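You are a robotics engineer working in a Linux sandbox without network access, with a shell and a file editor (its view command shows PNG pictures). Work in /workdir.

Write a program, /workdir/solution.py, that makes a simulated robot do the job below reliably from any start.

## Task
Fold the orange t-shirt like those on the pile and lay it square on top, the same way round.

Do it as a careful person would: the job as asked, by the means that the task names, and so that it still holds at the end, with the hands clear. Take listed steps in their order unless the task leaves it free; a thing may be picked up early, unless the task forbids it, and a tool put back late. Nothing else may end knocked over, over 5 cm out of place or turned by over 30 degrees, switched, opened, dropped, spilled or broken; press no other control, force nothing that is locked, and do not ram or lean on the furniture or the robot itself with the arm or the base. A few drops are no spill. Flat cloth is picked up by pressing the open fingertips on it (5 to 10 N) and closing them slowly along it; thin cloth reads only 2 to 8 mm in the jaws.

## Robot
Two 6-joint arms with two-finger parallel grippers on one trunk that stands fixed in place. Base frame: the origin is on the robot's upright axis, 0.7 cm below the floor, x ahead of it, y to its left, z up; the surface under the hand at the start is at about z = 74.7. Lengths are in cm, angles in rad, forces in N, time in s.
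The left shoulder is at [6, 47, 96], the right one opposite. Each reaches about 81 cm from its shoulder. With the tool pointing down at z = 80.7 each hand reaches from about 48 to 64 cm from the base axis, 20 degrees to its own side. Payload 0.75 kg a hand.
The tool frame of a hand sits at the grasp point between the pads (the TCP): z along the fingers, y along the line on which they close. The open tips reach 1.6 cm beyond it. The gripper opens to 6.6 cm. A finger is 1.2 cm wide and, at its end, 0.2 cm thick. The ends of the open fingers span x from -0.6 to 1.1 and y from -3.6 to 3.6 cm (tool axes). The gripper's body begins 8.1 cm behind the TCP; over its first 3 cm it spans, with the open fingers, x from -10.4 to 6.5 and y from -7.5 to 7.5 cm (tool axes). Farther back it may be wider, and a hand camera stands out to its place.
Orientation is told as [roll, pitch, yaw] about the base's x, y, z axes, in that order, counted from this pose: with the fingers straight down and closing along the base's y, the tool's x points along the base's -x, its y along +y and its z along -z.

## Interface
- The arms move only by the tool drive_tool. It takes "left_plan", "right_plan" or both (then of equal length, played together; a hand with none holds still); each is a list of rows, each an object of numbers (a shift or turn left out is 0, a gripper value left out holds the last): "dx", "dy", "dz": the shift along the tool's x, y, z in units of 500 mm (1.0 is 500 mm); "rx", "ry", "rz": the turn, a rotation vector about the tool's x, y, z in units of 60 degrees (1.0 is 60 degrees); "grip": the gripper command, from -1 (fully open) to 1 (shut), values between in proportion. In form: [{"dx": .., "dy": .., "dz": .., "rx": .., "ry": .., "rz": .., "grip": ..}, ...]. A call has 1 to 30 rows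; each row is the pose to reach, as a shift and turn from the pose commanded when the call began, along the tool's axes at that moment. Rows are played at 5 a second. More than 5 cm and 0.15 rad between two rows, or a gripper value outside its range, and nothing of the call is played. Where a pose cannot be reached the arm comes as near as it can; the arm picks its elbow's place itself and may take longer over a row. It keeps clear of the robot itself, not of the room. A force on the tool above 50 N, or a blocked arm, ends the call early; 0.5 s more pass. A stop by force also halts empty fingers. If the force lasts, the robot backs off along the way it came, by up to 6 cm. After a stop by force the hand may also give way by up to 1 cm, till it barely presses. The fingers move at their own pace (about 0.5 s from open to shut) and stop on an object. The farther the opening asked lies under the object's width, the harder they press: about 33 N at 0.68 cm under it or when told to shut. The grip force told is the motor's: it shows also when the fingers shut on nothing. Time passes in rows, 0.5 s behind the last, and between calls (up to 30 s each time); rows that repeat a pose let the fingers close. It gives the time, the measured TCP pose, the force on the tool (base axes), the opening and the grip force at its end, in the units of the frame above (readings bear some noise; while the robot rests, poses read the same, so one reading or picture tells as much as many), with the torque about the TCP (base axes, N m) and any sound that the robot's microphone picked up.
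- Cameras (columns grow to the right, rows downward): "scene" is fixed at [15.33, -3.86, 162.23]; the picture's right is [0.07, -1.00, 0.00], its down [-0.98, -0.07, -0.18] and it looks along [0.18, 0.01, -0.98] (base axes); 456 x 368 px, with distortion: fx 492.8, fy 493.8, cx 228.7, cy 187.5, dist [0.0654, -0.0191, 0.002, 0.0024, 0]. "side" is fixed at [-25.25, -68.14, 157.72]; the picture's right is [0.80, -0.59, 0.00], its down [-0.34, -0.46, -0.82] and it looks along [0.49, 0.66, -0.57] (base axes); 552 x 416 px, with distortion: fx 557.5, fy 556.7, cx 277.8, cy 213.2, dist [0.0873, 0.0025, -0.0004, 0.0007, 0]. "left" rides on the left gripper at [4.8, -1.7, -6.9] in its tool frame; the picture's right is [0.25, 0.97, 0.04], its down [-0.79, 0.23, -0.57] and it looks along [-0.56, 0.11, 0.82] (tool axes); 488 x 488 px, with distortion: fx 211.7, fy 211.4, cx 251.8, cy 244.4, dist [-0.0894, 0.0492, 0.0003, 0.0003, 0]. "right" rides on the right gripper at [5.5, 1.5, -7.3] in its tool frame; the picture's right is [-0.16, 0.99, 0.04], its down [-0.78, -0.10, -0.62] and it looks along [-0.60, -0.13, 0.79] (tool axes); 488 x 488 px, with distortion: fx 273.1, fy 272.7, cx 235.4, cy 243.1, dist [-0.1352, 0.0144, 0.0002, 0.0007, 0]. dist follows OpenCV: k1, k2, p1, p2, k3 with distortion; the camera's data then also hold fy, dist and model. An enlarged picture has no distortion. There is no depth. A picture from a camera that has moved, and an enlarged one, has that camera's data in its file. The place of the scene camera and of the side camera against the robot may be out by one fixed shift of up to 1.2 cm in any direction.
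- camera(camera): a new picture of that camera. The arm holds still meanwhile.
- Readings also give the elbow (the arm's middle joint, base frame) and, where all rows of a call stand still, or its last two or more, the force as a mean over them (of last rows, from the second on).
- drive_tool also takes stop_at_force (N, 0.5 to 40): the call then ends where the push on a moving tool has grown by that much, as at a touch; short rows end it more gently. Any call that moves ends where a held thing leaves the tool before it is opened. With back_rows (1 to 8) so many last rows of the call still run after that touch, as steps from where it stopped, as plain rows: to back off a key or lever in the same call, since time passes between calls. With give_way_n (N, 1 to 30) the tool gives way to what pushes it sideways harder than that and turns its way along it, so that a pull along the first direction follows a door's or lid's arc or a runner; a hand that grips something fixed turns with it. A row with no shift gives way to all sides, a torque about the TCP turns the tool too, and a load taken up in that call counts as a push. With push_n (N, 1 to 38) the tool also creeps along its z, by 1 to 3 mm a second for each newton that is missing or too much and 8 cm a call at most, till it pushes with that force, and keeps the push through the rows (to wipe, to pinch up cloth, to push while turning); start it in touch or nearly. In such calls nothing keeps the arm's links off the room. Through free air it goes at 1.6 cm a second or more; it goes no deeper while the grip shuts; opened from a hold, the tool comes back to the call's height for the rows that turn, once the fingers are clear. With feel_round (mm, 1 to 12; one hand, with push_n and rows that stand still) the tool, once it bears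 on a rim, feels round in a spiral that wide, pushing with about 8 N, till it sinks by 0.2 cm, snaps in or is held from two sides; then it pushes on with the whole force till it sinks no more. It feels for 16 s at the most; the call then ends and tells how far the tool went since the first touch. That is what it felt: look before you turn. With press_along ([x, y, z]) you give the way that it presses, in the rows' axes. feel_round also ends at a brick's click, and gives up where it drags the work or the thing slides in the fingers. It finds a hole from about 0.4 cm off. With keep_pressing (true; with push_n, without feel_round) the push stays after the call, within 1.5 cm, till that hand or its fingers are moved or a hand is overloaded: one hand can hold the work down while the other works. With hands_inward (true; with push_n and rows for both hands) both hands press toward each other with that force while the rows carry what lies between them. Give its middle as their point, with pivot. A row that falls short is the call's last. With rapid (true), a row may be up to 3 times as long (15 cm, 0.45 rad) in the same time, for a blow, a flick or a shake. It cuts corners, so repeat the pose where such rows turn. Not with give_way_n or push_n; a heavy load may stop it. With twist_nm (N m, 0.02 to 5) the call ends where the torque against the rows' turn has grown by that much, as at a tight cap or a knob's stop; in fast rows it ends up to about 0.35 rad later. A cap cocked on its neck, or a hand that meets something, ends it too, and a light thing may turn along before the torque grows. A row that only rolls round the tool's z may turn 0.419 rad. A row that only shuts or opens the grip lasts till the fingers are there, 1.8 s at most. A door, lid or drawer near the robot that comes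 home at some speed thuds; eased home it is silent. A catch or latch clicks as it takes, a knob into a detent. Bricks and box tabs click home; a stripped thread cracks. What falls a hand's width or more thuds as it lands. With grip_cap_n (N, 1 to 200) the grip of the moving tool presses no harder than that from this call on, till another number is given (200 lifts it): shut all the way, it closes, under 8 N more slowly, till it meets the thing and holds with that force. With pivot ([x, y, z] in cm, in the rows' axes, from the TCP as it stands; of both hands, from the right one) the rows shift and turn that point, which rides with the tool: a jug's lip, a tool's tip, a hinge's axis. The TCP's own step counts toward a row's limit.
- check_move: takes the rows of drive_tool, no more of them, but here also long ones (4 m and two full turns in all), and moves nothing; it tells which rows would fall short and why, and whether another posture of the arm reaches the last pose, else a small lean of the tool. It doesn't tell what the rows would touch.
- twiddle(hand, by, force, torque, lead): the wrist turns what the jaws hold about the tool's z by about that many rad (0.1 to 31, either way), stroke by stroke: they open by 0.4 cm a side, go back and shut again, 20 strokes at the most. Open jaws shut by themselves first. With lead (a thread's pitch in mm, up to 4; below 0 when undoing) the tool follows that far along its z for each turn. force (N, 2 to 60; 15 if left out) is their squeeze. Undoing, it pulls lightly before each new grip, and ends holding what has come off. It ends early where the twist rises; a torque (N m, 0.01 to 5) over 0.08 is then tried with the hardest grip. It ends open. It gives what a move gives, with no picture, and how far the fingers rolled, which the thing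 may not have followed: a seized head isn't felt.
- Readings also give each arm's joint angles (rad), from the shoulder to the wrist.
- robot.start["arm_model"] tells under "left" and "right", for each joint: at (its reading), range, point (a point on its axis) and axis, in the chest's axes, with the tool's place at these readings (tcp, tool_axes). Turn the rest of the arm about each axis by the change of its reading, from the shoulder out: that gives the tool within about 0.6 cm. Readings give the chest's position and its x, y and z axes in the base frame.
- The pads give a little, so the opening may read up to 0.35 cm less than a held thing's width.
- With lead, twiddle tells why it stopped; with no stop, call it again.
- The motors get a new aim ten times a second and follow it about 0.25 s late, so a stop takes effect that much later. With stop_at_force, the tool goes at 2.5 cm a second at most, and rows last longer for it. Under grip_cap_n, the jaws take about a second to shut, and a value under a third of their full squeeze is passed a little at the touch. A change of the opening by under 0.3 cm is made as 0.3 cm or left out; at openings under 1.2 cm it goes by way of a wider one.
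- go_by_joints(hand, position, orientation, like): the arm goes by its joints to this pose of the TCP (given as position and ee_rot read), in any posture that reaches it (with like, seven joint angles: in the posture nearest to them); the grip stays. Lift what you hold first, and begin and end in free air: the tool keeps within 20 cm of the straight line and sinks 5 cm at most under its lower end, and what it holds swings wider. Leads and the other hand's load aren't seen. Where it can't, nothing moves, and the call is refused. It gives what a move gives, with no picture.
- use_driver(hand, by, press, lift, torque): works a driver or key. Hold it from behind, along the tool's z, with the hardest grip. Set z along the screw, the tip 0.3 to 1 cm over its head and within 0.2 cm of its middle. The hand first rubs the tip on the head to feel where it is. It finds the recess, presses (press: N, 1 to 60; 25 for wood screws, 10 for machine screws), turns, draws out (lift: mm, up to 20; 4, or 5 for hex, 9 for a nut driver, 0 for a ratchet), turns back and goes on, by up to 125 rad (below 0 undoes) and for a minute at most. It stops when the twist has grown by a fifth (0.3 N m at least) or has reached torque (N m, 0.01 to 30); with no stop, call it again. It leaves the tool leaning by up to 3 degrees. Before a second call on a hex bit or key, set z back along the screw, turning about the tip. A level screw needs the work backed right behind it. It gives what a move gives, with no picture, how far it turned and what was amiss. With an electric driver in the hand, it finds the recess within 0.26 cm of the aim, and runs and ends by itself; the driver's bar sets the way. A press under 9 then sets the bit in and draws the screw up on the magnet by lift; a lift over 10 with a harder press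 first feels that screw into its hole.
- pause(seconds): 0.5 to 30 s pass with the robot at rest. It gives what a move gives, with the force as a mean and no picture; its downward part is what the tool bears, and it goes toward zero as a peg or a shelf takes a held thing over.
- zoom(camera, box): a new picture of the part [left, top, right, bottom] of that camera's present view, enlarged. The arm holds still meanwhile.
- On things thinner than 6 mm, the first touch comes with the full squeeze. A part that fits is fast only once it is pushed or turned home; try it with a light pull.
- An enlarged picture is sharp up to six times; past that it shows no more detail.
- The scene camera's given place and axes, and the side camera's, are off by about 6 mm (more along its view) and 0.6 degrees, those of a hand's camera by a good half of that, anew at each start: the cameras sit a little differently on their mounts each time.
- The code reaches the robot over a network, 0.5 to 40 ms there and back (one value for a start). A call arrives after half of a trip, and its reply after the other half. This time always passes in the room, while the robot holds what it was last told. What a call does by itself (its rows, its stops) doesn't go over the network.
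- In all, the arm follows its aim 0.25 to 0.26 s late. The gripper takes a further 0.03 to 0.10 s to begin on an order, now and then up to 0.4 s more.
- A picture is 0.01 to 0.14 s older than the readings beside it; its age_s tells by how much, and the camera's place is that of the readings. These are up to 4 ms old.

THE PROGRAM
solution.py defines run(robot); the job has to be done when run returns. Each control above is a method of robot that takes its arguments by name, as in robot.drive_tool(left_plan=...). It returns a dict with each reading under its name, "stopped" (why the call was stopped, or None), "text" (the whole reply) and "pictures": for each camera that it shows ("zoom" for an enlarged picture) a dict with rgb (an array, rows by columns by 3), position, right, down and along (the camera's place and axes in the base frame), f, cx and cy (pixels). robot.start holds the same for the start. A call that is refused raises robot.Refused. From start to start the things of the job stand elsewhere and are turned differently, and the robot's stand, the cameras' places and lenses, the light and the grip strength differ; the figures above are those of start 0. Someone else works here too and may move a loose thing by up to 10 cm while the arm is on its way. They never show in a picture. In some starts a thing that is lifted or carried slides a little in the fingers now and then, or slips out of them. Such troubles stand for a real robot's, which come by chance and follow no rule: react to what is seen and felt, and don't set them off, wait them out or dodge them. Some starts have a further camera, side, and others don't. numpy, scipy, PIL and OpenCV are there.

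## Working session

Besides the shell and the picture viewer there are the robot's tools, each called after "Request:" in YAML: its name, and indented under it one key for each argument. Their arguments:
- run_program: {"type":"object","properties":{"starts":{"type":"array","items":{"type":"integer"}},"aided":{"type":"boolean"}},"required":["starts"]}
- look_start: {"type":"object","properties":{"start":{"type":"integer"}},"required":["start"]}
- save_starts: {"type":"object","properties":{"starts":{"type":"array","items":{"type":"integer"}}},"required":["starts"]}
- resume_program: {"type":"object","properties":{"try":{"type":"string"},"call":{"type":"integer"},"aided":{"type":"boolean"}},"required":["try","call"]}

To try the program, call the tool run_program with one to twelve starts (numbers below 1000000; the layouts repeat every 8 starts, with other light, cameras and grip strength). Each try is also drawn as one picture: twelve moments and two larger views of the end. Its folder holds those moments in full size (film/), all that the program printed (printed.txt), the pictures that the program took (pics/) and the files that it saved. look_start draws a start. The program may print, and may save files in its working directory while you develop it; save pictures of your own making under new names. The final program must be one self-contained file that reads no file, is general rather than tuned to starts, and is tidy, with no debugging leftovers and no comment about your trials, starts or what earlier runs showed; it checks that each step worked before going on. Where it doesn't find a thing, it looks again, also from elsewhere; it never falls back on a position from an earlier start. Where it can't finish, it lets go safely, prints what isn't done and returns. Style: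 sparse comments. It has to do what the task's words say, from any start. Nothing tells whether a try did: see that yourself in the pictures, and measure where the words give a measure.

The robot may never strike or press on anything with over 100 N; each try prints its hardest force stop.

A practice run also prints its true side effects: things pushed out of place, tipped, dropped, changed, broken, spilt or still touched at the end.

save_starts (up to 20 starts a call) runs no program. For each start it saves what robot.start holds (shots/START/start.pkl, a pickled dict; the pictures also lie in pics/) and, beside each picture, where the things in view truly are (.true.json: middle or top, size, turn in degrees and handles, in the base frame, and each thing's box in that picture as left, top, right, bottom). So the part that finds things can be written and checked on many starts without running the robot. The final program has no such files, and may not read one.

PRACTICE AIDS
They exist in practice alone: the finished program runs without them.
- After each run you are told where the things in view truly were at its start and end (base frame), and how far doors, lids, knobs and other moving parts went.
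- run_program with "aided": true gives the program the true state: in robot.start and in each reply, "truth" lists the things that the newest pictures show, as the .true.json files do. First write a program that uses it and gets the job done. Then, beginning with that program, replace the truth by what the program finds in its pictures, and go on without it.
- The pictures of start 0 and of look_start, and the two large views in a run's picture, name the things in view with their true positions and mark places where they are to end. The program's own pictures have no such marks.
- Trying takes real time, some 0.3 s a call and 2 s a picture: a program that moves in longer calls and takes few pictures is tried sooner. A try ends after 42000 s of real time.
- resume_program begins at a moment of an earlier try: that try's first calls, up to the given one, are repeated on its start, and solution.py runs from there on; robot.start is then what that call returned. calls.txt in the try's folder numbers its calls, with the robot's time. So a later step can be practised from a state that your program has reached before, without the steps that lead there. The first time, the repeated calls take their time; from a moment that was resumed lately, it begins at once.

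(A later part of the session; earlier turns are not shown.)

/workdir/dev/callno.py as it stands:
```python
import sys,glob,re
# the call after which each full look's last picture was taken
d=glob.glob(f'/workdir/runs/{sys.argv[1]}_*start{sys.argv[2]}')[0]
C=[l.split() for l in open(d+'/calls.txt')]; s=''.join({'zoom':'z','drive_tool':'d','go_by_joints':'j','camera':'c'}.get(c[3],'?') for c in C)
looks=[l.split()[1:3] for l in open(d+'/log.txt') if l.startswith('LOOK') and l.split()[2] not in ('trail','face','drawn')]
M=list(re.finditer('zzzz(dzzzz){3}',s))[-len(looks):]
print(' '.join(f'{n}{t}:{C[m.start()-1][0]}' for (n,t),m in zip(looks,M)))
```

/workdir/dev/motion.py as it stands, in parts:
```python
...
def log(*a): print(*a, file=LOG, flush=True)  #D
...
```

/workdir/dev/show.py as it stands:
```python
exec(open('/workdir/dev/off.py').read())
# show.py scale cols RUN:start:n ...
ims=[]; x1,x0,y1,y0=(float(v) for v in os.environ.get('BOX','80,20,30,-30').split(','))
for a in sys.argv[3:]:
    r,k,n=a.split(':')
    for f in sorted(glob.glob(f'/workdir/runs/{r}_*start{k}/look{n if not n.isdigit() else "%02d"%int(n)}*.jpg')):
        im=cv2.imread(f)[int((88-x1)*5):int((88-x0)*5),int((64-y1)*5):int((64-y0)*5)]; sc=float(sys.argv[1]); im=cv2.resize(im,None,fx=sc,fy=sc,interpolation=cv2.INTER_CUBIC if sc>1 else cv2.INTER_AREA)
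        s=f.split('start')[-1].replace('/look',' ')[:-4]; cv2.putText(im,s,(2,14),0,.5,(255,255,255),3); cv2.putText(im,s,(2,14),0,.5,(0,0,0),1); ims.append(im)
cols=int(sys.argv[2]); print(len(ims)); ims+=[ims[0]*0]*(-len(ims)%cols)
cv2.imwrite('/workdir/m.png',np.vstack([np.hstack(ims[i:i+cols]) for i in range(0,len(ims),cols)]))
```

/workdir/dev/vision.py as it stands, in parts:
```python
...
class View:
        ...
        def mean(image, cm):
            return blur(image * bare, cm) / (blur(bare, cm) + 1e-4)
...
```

View /workdir/m.png

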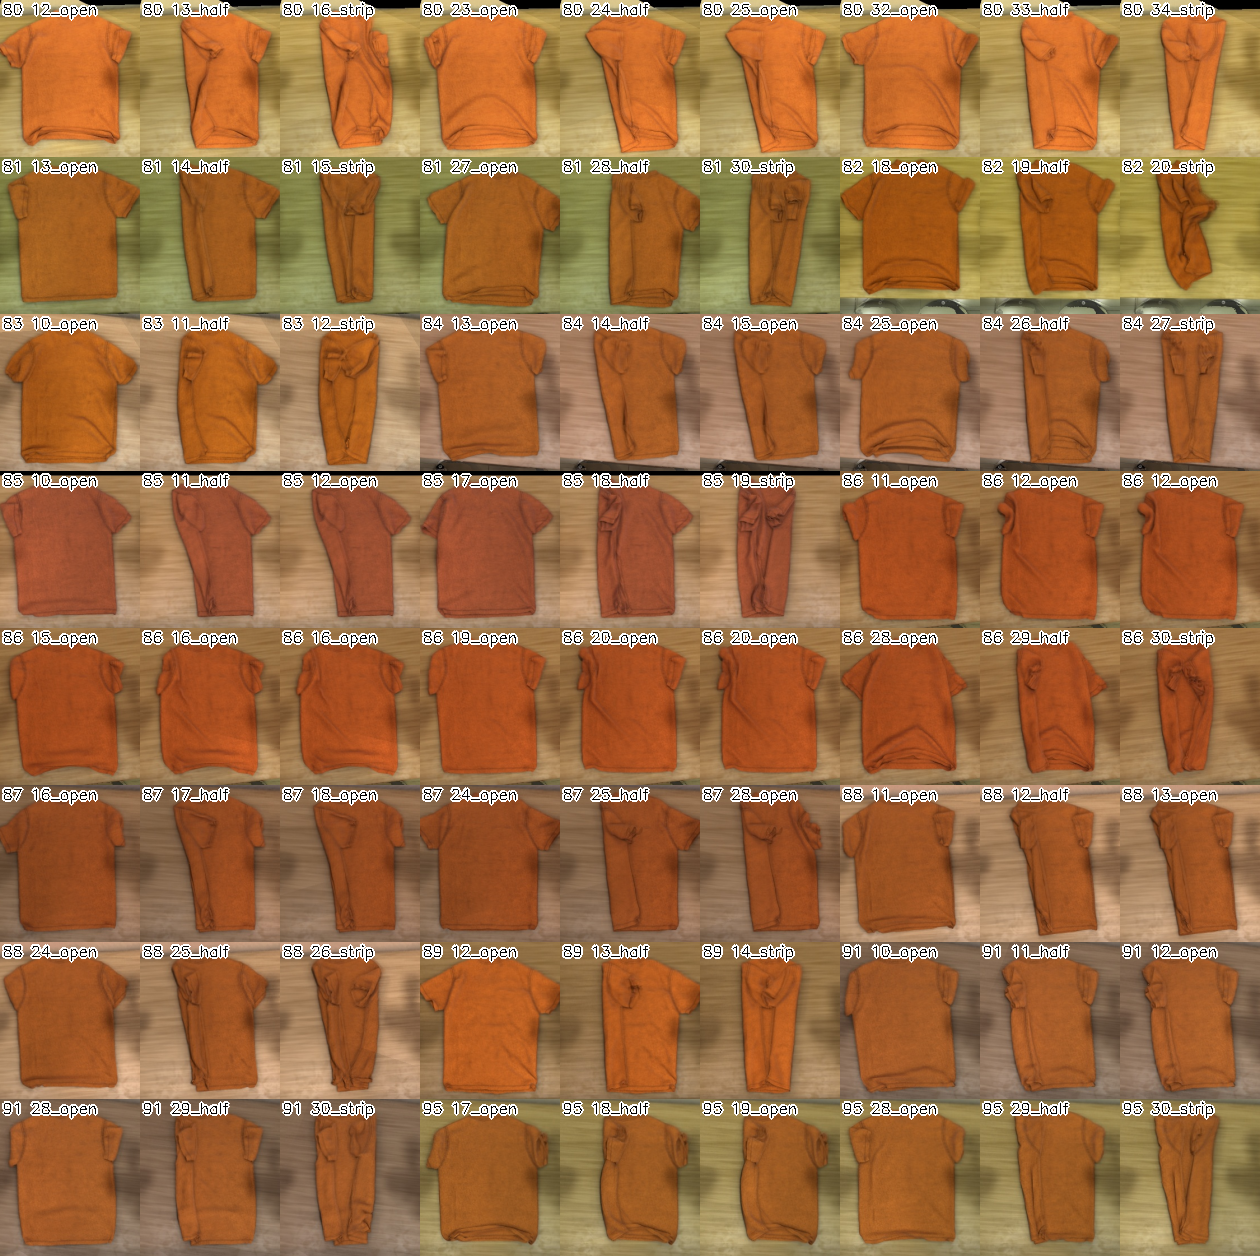

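```bash
cd /workdir/dev; cat > t_sl.py <<'F'
import sys,glob,re,numpy as np
rows=[]
for r in sys.argv[1:]:
  for k in sorted(glob.glob(f'/workdir/runs/{r}_*')):
    seq=[]; var='-'; pend=None
    for l in open(k+'/log.txt'):
        w=l.split()
        if l.startswith('VAR'): var=int(w[1])%2
        if l.startswith('table z'): z=float(w[2])
        if l.startswith('DO '): seq.append({'loosen':'L','lay_taut':'C','open_out':'H'}.get(w[1],w[1][0]))
        if l.startswith('SETBACK'): seq.append('!')
        if l.startswith('LOOK') and w[2]=='across': seq.append('X')
        if l.startswith(' snap hung'): hung=np.array(re.findall(r'-?\d+\.\d+',l),float)[:15].reshape(5,3)
        if l.startswith('LOOK') and seq and seq[-1] in 'HX' and (w[2]=='face' or w[2]=='open' and seq[-1]=='X') and 'None' not in l:
            P=np.array(re.findall(r'-?\d+\.\d+',l),float)[:15].reshape(5,3); m=P[:2,:2].mean(0); d=P[4,:2]-m; L=np.linalg.norm(d); d/=L
            st=''
            for c in sorted(P[2:4],key=lambda p:-p[1]):
                q=abs(np.cross(np.r_[d,0],np.r_[c[:2]-m,0])[2]); st+=' %s%2.0f'%('O' if q>21.8 else 'T' if c[2]-z>.35 else 'U',q)
            rows.append((''.join(seq[-2:]),var,r,k.split('start')[1],w[1],st,'neck x %.1f z %.1f'%(P[4,0],P[4,2]-z),'hung: neck %.1f above, cuffs'%(hung[4,2]-z),[(round(c[0]-hung[4,0]),round(c[1])) for c in sorted(hung[2:4].tolist(),key=lambda p:-p[1])]))
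for r in sorted(rows,key=lambda r:(r[0],str(r[1]))): print(*r)
F
python3 t_sl.py 040 041
```

```text
!H - 040 71 11  T16 T17 neck x 70.8 z 0.0 hung: neck 3.2 above, cuffs [(-1, 20), (2, -17)]
!H 1 041 86 14  U13 T19 neck x 72.3 z 0.1 hung: neck 6.6 above, cuffs [(-4, 19), (0, -14)]
!H 1 041 86 18  U15 T18 neck x 74.2 z 0.1 hung: neck 5.4 above, cuffs [(0, 18), (6, -15)]
CH - 040 64 10  T14 T18 neck x 71.4 z 0.2 hung: neck 4.7 above, cuffs [(2, 16), (2, -14)]
CH - 040 65 8  T18 O26 neck x 65.7 z -0.0 hung: neck 3.0 above, cuffs [(6, 19), (4, -22)]
CH - 040 66 8  T16 T17 neck x 68.6 z 0.2 hung: neck 3.6 above, cuffs [(4, 17), (3, -15)]
CH - 040 68 11  T17 T16 neck x 67.8 z 0.2 hung: neck 3.7 above, cuffs [(2, 18), (5, -16)]
CH - 040 70 12  O23 T19 neck x 70.5 z 0.5 hung: neck 3.1 above, cuffs [(-2, 20), (0, -17)]
CH - 040 74 13  O26 T14 neck x 67.8 z 0.1 hung: neck 3.6 above, cuffs [(1, 21), (3, -16)]
CH - 040 79 7  T15 T19 neck x 69.0 z -0.0 hung: neck 4.4 above, cuffs [(3, 14), (1, -21)]
CH 0 041 81 10  O25 O23 neck x 73.0 z -0.1 hung: neck 4.5 above, cuffs [(2, 18), (1, -20)]
CH 0 041 82 27  O25 T19 neck x 75.5 z 0.1 hung: neck 3.5 above, cuffs [(3, 20), (2, -15)]
CH 0 041 82 37  O23 T20 neck x 75.0 z 0.1 hung: neck 3.9 above, cuffs [(2, 21), (0, -17)]
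CH 0 041 87 13  O23 U20 neck x 72.1 z -0.0 hung: neck 4.1 above, cuffs [(4, 16), (3, -21)]
CH 0 041 88 8  T20 T18 neck x 73.3 z 0.2 hung: neck 3.1 above, cuffs [(4, 18), (4, -16)]
CH 0 041 88 21  O24 T20 neck x 72.6 z 0.2 hung: neck 4.2 above, cuffs [(1, 14), (-2, -17)]
CH 0 041 91 7  O26 T17 neck x 72.8 z 0.2 hung: neck 4.9 above, cuffs [(5, 18), (5, -16)]
CH 0 041 91 25  O25 T15 neck x 73.2 z 0.2 hung: neck 4.4 above, cuffs [(4, 17), (4, -18)]
CH 1 041 80 31  O26 T19 neck x 73.1 z 0.2 hung: neck 3.5 above, cuffs [(2, 20), (0, -18)]
CH 1 041 83 9  O22 O23 neck x 72.4 z 0.2 hung: neck 4.6 above, cuffs [(3, 21), (5, -20)]
CH 1 041 86 8  O23 T19 neck x 72.3 z 0.3 hung: neck 4.5 above, cuffs [(3, 16), (0, -19)]
CH 1 041 95 13  O24 T21 neck x 74.7 z -0.0 hung: neck 2.0 above, cuffs [(1, 16), (4, -14)]
CH 1 041 95 25  U13 O22 neck x 73.8 z -0.0 hung: neck 2.7 above, cuffs [(1, 19), (2, -16)]
HH - 040 70 15  O23 O25 neck x 71.5 z 0.4 hung: neck 5.0 above, cuffs [(0, 20), (-1, -19)]
HH - 040 71 14  O22 O25 neck x 72.3 z 0.1 hung: neck 7.7 above, cuffs [(0, 16), (2, -16)]
HH 0 041 82 30  U15 T19 neck x 73.8 z 0.1 hung: neck 8.1 above, cuffs [(-4, 17), (3, -15)]
HH 0 041 82 33  U16 T21 neck x 69.9 z 0.1 hung: neck 9.7 above, cuffs [(-5, 17), (2, -15)]
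HH 0 041 82 40  U16 T20 neck x 72.5 z 0.1 hung: neck 8.0 above, cuffs [(-1, 23), (2, -16)]
HH 0 041 84 24  U16 U19 neck x 73.5 z 0.1 hung: neck 7.0 above, cuffs [(-4, 19), (-1, -21)]
HH 1 041 95 16  T15 T21 neck x 72.1 z -0.0 hung: neck 7.6 above, cuffs [(-1, 18), (2, -17)]
HX - 040 65 11  O23 U18 neck x 73.5 z 0.2 hung: neck 5.7 above, cuffs [(8, 21), (-2, -14)]
HX - 040 66 19  U21 U17 neck x 68.8 z 0.2 hung: neck 3.8 above, cuffs [(-2, 19), (-4, -14)]
HX - 040 67 12  T12 O26 neck x 72.8 z 0.5 hung: neck 7.1 above, cuffs [(9, 14), (2, -21)]
HX - 040 74 16  U16 T15 neck x 73.8 z 0.1 hung: neck 5.1 above, cuffs [(-2, 16), (2, -13)]
HX - 040 78 11  T15 O26 neck x 71.6 z 0.1 hung: neck 6.2 above, cuffs [(0, 16), (4, -14)]
HX - 040 79 10  U18 U14 neck x 72.5 z 0.1 hung: neck 6.0 above, cuffs [(-1, 20), (-5, -12)]
HX 0 041 81 13  T14 O26 neck x 74.1 z 0.1 hung: neck 5.6 above, cuffs [(5, 14), (6, -14)]
HX 0 041 84 13  T14 T21 neck x 73.5 z 0.1 hung: neck 7.5 above, cuffs [(4, 17), (-2, -16)]
HX 0 041 87 16  O24 U18 neck x 73.2 z 0.1 hung: neck 5.6 above, cuffs [(9, 15), (-2, -18)]
HX 0 041 88 11  U16 T13 neck x 73.2 z 0.2 hung: neck 5.8 above, cuffs [(0, 17), (4, -12)]
HX 0 041 88 24  T17 U21 neck x 72.7 z 0.2 hung: neck 5.4 above, cuffs [(3, 18), (-2, -17)]
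HX 0 041 91 10  U13 T17 neck x 72.3 z 0.3 hung: neck 7.6 above, cuffs [(0, 18), (5, -13)]
HX 0 041 91 28  U13 T15 neck x 73.0 z 0.2 hung: neck 6.4 above, cuffs [(-2, 18), (4, -12)]
HX 1 041 85 10  T16 O22 neck x 73.7 z 0.1 hung: neck 4.6 above, cuffs [(9, 17), (1, -17)]
HX 1 041 86 11  U21 T16 neck x 72.5 z 0.1 hung: neck 5.1 above, cuffs [(4, 19), (2, -15)]
HX 1 041 95 28  T13 U19 neck x 73.6 z -0.0 hung: neck 5.5 above, cuffs [(2, 14), (-4, -13)]
LH - 040 66 16  T16 T15 neck x 67.8 z 0.2 hung: neck 3.7 above, cuffs [(2, 17), (5, -18)]
LH - 040 67 8  O26 O24 neck x 67.4 z 0.2 hung: neck 5.0 above, cuffs [(-1, 23), (2, -22)]
LH - 040 69 7  O24 O25 neck x 72.4 z 0.7 hung: neck 3.2 above, cuffs [(-2, 21), (0, -23)]
LH - 040 77 7  T16 O22 neck x 69.2 z 0.1 hung: neck 3.5 above, cuffs [(3, 17), (1, -21)]
LH - 040 78 7  O26 T16 neck x 68.5 z 0.1 hung: neck 4.3 above, cuffs [(5, 19), (4, -16)]
LH 0 041 81 26  O25 O23 neck x 71.9 z 0.0 hung: neck 5.5 above, cuffs [(3, 20), (6, -15)]
LH 0 041 82 7  O22 O25 neck x 74.6 z 0.1 hung: neck 3.7 above, cuffs [(6, 18), (5, -16)]
LH 0 041 82 17  O24 T21 neck x 75.7 z 0.1 hung: neck 3.4 above, cuffs [(2, 18), (2, -17)]
LH 0 041 84 10  T20 O26 neck x 73.4 z 0.1 hung: neck 4.3 above, cuffs [(2, 17), (5, -17)]
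LH 0 041 84 21  O24 O26 neck x 73.8 z 0.5 hung: neck 3.8 above, cuffs [(1, 18), (3, -18)]
LH 0 041 87 23  O25 O26 neck x 73.6 z -0.0 hung: neck 3.6 above, cuffs [(4, 18), (4, -19)]
LH 0 041 89 11  O25 O25 neck x 72.2 z 0.2 hung: neck 5.3 above, cuffs [(1, 18), (0, -25)]
LH 1 041 80 11  O24 T18 neck x 73.5 z 0.2 hung: neck 3.2 above, cuffs [(3, 21), (2, -16)]
LH 1 041 80 22  T18 T18 neck x 73.4 z 0.2 hung: neck 3.2 above, cuffs [(3, 18), (5, -17)]
LH 1 041 85 16  T21 O24 neck x 74.0 z 0.1 hung: neck 2.8 above, cuffs [(5, 18), (6, -19)]
LH 1 041 86 27  O24 U20 neck x 73.8 z 0.1 hung: neck 2.9 above, cuffs [(3, 17), (2, -17)]
XH - 040 65 13  U21 U17 neck x 73.1 z 0.1 hung: neck 7.8 above, cuffs [(2, 21), (-1, -16)]
```

```bash
cd /workdir/dev; A=$(for k in ../runs/041_*; do s=${k##*start}; awk -v s=$s '/^LOOK/{if ($3=="strip") t=$2; if ($3=="packet"&&p=="drawn") printf "041:%s:%s 041:%s:%s ", s,t,s,$2; p=$3}' $k/log.txt; done); BOX=78,24,18,-18 python3 show.py 1.15 6 $A; grep -h -B1 -A0 '^MISSED' ../runs/041_start8[15]/log.txt | grep push_n | cut -c1-130;  grep -h -B2 '^MISSED' ../runs/041_start8[15]/log.txt | grep '^  l' | cut -c1-130; python3 callno.py 041 89
```

```text
18
  r t444.7 (75s) cmd [29.5 14.6 78.3] err [ 1.2 -0.  -1.6] F [ -2.4 -15.7   8.2] gap 0.68 {'push_n': 6}
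  l t657.8 (23s) cmd [ 27.8 -10.7  78.6] err [-1.2 -1.6 -1.4] F [-1.8 -9.7  5.5] gap 0.00 {'push_n': 6}
  r t794.4 (52s) cmd [29.3 14.5 78.1] err [ 1.1 -0.1 -1.2] F [ -3.1 -14.4   9.8] gap 0.62 {'push_n': 6}
  r t627.1 (32s) cmd [27.8 16.3 76.8] err [ 0.5 -0.6 -1. ] F [ -1.6 -14.8   6.3] gap 0.00 {'push_n': 6}
  l t444.7 (75s) cmd [44.7 14.7 77.6] err [-0.7 -0.9 -0.4] F [ 6.7 -9.1 10.2] gap 0.08 {'push_n': 6}
  l t655.3 (7s) cmd [ 26.1 -12.5  78.6] err [ 0.2 -0.3 -1.3] F [  3.3 -12.4   3.1] gap 4.83 
  l t657.8 (23s) cmd [ 27.8 -10.7  78.6] err [-1.2 -1.6 -1.4] F [-1.8 -9.7  5.5] gap 0.00 {'push_n': 6}
  l t794.4 (52s) cmd [45.7 14.5 77.8] err [-0.7 -0.8 -1. ] F [ 6.9 -8.7  8.8] gap 0.00 {'push_n': 6}
  l t627.1 (32s) cmd [44.9 16.9 76.8] err [-1.  -0.7 -0.9] F [ 5.8 -7.2  9.5] gap 0.82 {'push_n': 6}
1survey:3 2room:39 3open:73 5open:117 7open:160 9open:203 12open:239 13half:271 14strip:303 16packet:342 17packet:378 23top:425 24pushed:452 25pushed:485
```

View /workdir/m.png

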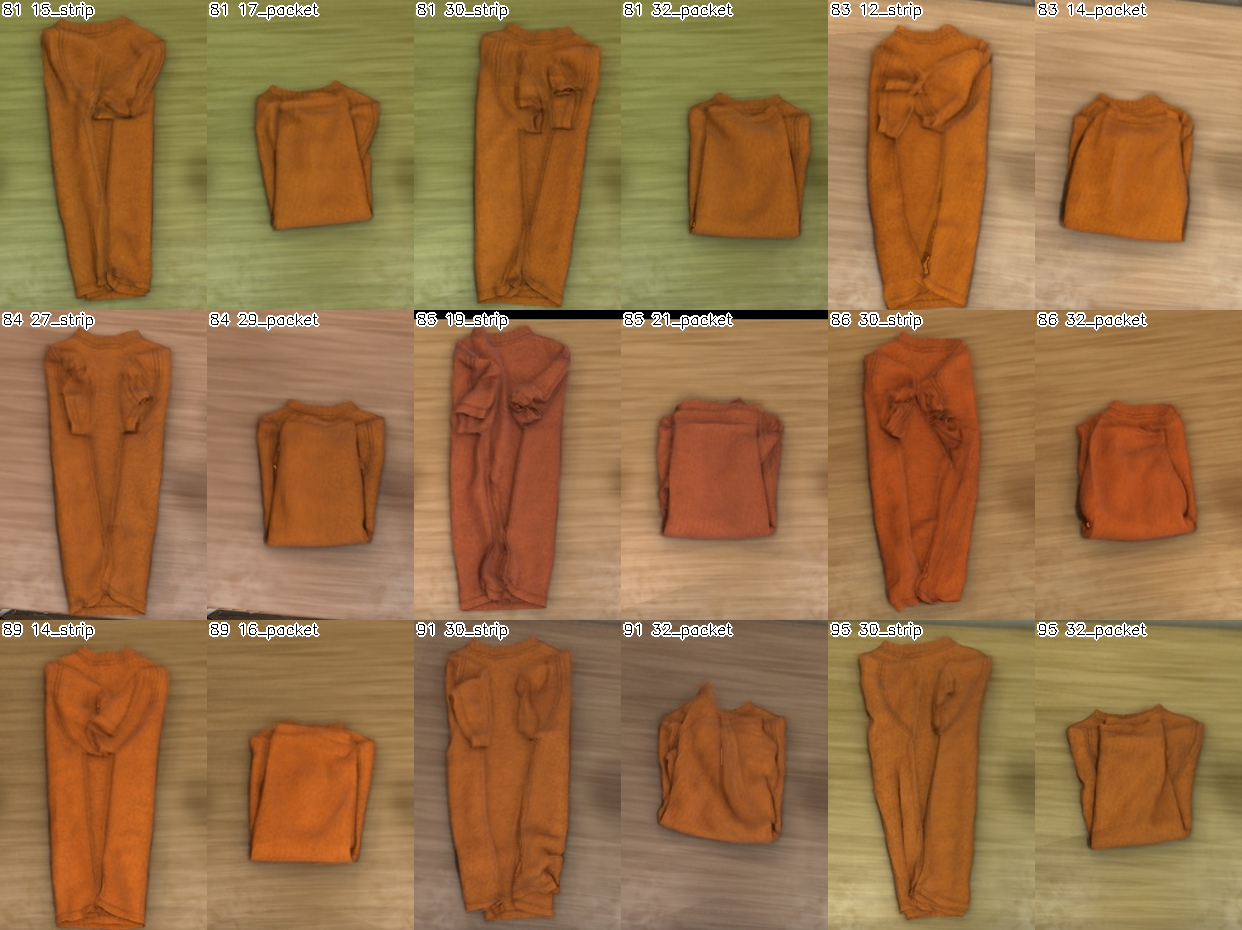

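```bash
cd /workdir/dev; wc -l *.py; cat motion.py
```

```text
    17 after.py
     7 callno.py
     2 ed.py
    14 exp.py
    36 exp5.py
    34 exp6.py
    34 exp7.py
    26 exp8.py
     9 exp9.py
    92 fold.py
    25 ik.py
   226 job.py
     7 known.py
    18 m2.py
   102 main.py
    14 mkknown.py
    83 mock.py
    18 mont.py
   201 motion.py
    26 off.py
    19 pairs.py
    10 raw.py
    18 raw2.py
   186 scene.py
    15 shim.py
   102 shirt.py
    10 show.py
     6 snaps.py
   160 stack.py
    14 t_body.py
    37 t_full.py
    11 t_lag.py
    16 t_lay.py
    13 t_miss.py
    15 t_mock.py
    23 t_mock7.py
    13 t_neck.py
     8 t_pile.py
    18 t_pile2.py
    15 t_side.py
    20 t_sl.py
   146 unfold.py
    24 util.py
     1 var.py
   217 vision.py
  2108 total
import time, pickle  #D
from itertools import permutations

import cv2
import numpy as np
from scipy import ndimage
from scipy.optimize import least_squares
from scipy.spatial.transform import Rotation as Rot

DOWN = np.diag([-1., 1., -1.])
UP = np.array([0., 0., 1.])
OPEN, SHUT = -1., 1.
HAND_LENGTH, ARM_REACH, TIP, JAWS = 20., 59.3, 1.6, 6.6
BODY = np.array([[x, y, z] for x in (-10.4, 6.5) for y in (-7.5, 7.5) for z in (-8.1, -11.1)])
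FLANKS = np.array([[6.5, 0, -8.1], [-10.4, 0, -8.1], [0, 7.5, -8.1], [0, -7.5, -8.1]])
ROBOT_FRONT = 18.4
LOG = open('log.txt', 'w'); TRACK = []; T0 = time.time()  #D
def log(*a): print(*a, file=LOG, flush=True)  #D
np.set_printoptions(precision=2, suppress=True, linewidth=200)  #D


def unit(v):
    v = np.asarray(v, float)
    return v / max(np.linalg.norm(v), 1e-9)


def distance(a, b):
    return np.linalg.norm(np.subtract(a, b), axis=-1)


def heading(v):
    return np.arctan2(v[1], v[0])


def wrap(a, period=2 * np.pi):
    return (a + period / 2) % period - period / 2


def turn(vector):
    return Rot.from_rotvec(vector).as_matrix()


def at(xy, z):
    return np.array([xy[0], xy[1], z], float)


def upright(yaw, tilt=0):
    """The fingers down, closing across the heading yaw, and tilted towards that heading."""
    return turn(yaw * UP) @ turn([0, -tilt, 0]) @ DOWN


def opening(gap):
    return 1 - 2 * gap / JAWS


def between(a, b, step, angle):
    """Evenly spaced rows that lead from row a to row b."""
    spins = {h: Rot.from_matrix(b[h][1] @ a[h][1].T).as_rotvec() for h in a}
    count = int(np.ceil(max(max(1, distance(a[h][0], b[h][0]) / step, np.linalg.norm(spins[h]) / angle) for h in a)))
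    return [{h: (a[h][0] + t * (b[h][0] - a[h][0]), turn(t * spins[h]) @ a[h][1], a[h][2] + t * (b[h][2] - a[h][2])) for h in a}
            for t in np.arange(1, count + 1) / count]


class Hand:
    def __init__(self, name, start):
        self.name = name
        self.side = 1 if name == 'left' else -1
        self.shoulder = np.array(start['chest position']) + start['arm_model'][name]['point'][1]
        self.grip = OPEN
        self.read(start)
        self.pos, self.rot = self.seen_pos, self.seen_rot
        self.adrift = True

    def read(self, reply):
        self.seen_pos = np.array(reply[self.name + '_position'], float)
        self.seen_rot = Rot.from_euler('xyz', reply[self.name + '_ee_rot']).as_matrix() @ DOWN
        self.gap = reply[self.name + '_finger_gap']
        self.force = np.array(reply[self.name + '_contact_force'], float)

    @property
    def yaw(self):
        return heading(self.rot[:, 1]) - np.pi / 2

    @property
    def lag(self):
        return self.pos - self.seen_pos

    @property
    def fingertips(self):
        return self.seen_pos + TIP * self.seen_rot[:, 2]

    def order(self, pos, rot, grip):
        shift = self.rot.T @ (pos - self.pos) / 50
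        spin = Rot.from_matrix(self.rot.T @ rot).as_rotvec() / (np.pi / 3)
        return dict(zip(('dx', 'dy', 'dz', 'rx', 'ry', 'rz', 'grip'), map(float, [*shift, *spin, np.clip(grip, OPEN, SHUT)])))

    def outward(self, pos):
        return heading(np.asarray(pos)[:2] - self.shoulder[:2])

    def stretch(self, pos, rot):
        """Distance of the wrist from the shoulder; more where the shoulder or the wrist would bend too far."""
        wrist = pos - HAND_LENGTH * rot[..., 2] - self.shoulder
        length, flat = np.linalg.norm(wrist, axis=-1), np.linalg.norm(wrist[..., :2], axis=-1)
        rise, elbow = np.arcsin(wrist[..., 2] / length), np.arccos(np.minimum(length / 60, 1))
        lean = np.sum(wrist[..., :2] * rot[..., :2, 2], axis=-1) / flat
        bend = np.arccos(np.clip(lean * np.cos(rise - elbow) + rot[..., 2, 2] * np.sin(rise - elbow), -1, 1))
        return np.maximum(length, ARM_REACH + 10 * np.maximum(.13 - rise - elbow, bend - 2.12))

    def reaching(self, pos, rot, slack=0, beyond=0):
        """rot, leaned away from the shoulder as far as is needed to reach pos."""
        if self.stretch(pos - beyond * rot[:, 2], rot) <= ARM_REACH + slack:
            return rot
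        a = self.outward(pos)
        options = Rot.from_rotvec(np.outer(np.arange(0, 2, .02), [np.sin(a), -np.cos(a), 0])).as_matrix() @ rot
        return options[np.argmin(np.maximum(self.stretch(pos - beyond * options[..., 2], options), ARM_REACH))]

    def touching(self, spot, rot):
        """The pose that brings the fingertips to spot."""
        rot = self.reaching(spot, rot, beyond=TIP)
        return spot - TIP * rot[:, 2], rot

    def first_to_reach(self, spots, rots):
        """The first orientation in which the fingertips get to these spots, with the hand clear of the robot's front."""
        def fits(pos, rot):
            return self.stretch(pos, rot) <= ARM_REACH - .5 and pos[0] + (FLANKS @ rot[0]).min() > ROBOT_FRONT
        return next((rot for rot in rots if all(fits(spot - TIP * rot[:, 2], rot) for spot in spots)), None)

    def pinching(self, spots, closing):
        """Orientation that sets both fingertips on the table there, closing along that heading as nearly as reach allows."""
        out = self.outward(spots[0])
        off = wrap(closing + np.pi / 2 - out, np.pi)
        return self.first_to_reach(spots, (upright(out + share * off, way * tilt) for share in (1, .8, .6, .4, .2, 0, -.4, -.8)
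                                           for tilt in np.arange(0, .4 if share > .5 else .66, .03) for way in (1, -1)))


class Rig:
    def __init__(self, robot):
        self.robot = robot
        self.hands = self.left, self.right = Hand('left', robot.start), Hand('right', robot.start)
        self.last = robot.start
        self.floor = -np.inf

    def note(self, reply):
        self.last = reply
        for hand in self.hands:
            hand.read(reply)

    def kept_clear(self, pos, rot, grip):
        """The row, moved off the table and off the robot's front."""
        half = JAWS * (1 - grip) / 4 + .3
        tips = np.array([[0, half, TIP], [0, -half, TIP]])
        lowest = pos[2] + min((tips @ rot[2]).min(), (BODY @ rot[2]).min() - 1.5)
        return pos + np.maximum(0, [ROBOT_FRONT - pos[0] - (FLANKS @ rot[0]).min(), 0, self.floor - lowest]), rot, grip

    def play(self, rows, **options):
        """Drive through rows that give (pos, rot, grip) for each hand; False if the robot stopped on the way."""
        for first in range(0, len(rows), 30):
            part = rows[first:first + 30]
            plans = {hand.name + '_plan': [hand.order(*row[hand]) for row in part] for hand in part[0]}
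            t = time.time()  #D
            self.note(self.robot.drive_tool(**plans, **options))
            stopped = self.last['stopped'] or 'out of reach' in self.last['text']
            for hand, end in part[-1].items():
                hand.pos, hand.rot, hand.grip = end
                if stopped:
                    hand.pos, hand.rot, hand.adrift = hand.seen_pos, hand.seen_rot, True
                log('  %s t%.1f (%.0fs) cmd %s err %s F %s gap %.2f %s' % (hand.name[0], self.last['clock'], time.time() - t, hand.pos.round(1), -hand.lag.round(1), hand.force, hand.gap, options or ''))  #D
            TRACK.extend((h.name, [r[h] for r in part], self.last.get(h.name + '_joint angles'), h.seen_pos, h.seen_rot, h.force, dict(options), stopped) for h in part[0])  #D
            extra = [l for l in self.last['text'].split('\n') if l and not l.startswith(('left_', 'right_', 'clock', 'chest', 'left joints', 'right joints')) and 'stops so far' not in l]  #D
            if extra or self.last['stopped']: log('  !', self.last['stopped'], extra)  #D
            if stopped:
                return False
        return True

    def move(self, routes, step=4.4, rest=0, **options):
        """routes: for each hand a list of (pos, rot[, grip]), None for as before; legs of both hands run in step."""
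        rows = [{hand: (hand.pos, hand.rot, hand.grip) for hand in routes}]
        pace = 2.2 if options.get('rapid') else 1
        for leg in zip(*routes.values()):
            goals = {}
            for hand, goal in zip(routes, leg):
                pos, rot, grip = (old if new is None else np.asarray(new, float) for old, new in zip(rows[-1][hand], (*goal, None)))
                goals[hand] = pos, hand.reaching(pos, rot), grip
            for row in between(rows[-1], goals, step, .135 * pace):
                row = {h: self.kept_clear(pos, h.reaching(pos, rot, .3), grip) for h, (pos, rot, grip) in row.items()}
                rows += between(rows[-1], row, 4.9 * pace, .148 * pace)
        return self.play(rows[1:] + rows[-1:] * rest, **options)

    def steer(self, goals, rounds=2, **options):
        """Bring hands to (pos, rot), making up for the give of the joints."""
        for _ in range(rounds):
            self.move({h: [(pos + h.lag, rot)] for h, (pos, rot) in goals.items()}, **options)
            if all(distance(h.seen_pos, pos) < .4 for h, (pos, _) in goals.items()):
                break

    def settle(self, hand):
        """Make the commanded pose known again after a stop or a push."""
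        if hand.adrift:
            angles = Rot.from_matrix(hand.rot @ DOWN.T).as_euler('xyz')
            self.note(self.robot.go_by_joints(hand=hand.name, position=hand.pos.tolist(), orientation=angles.tolist()))
            hand.adrift = False
```

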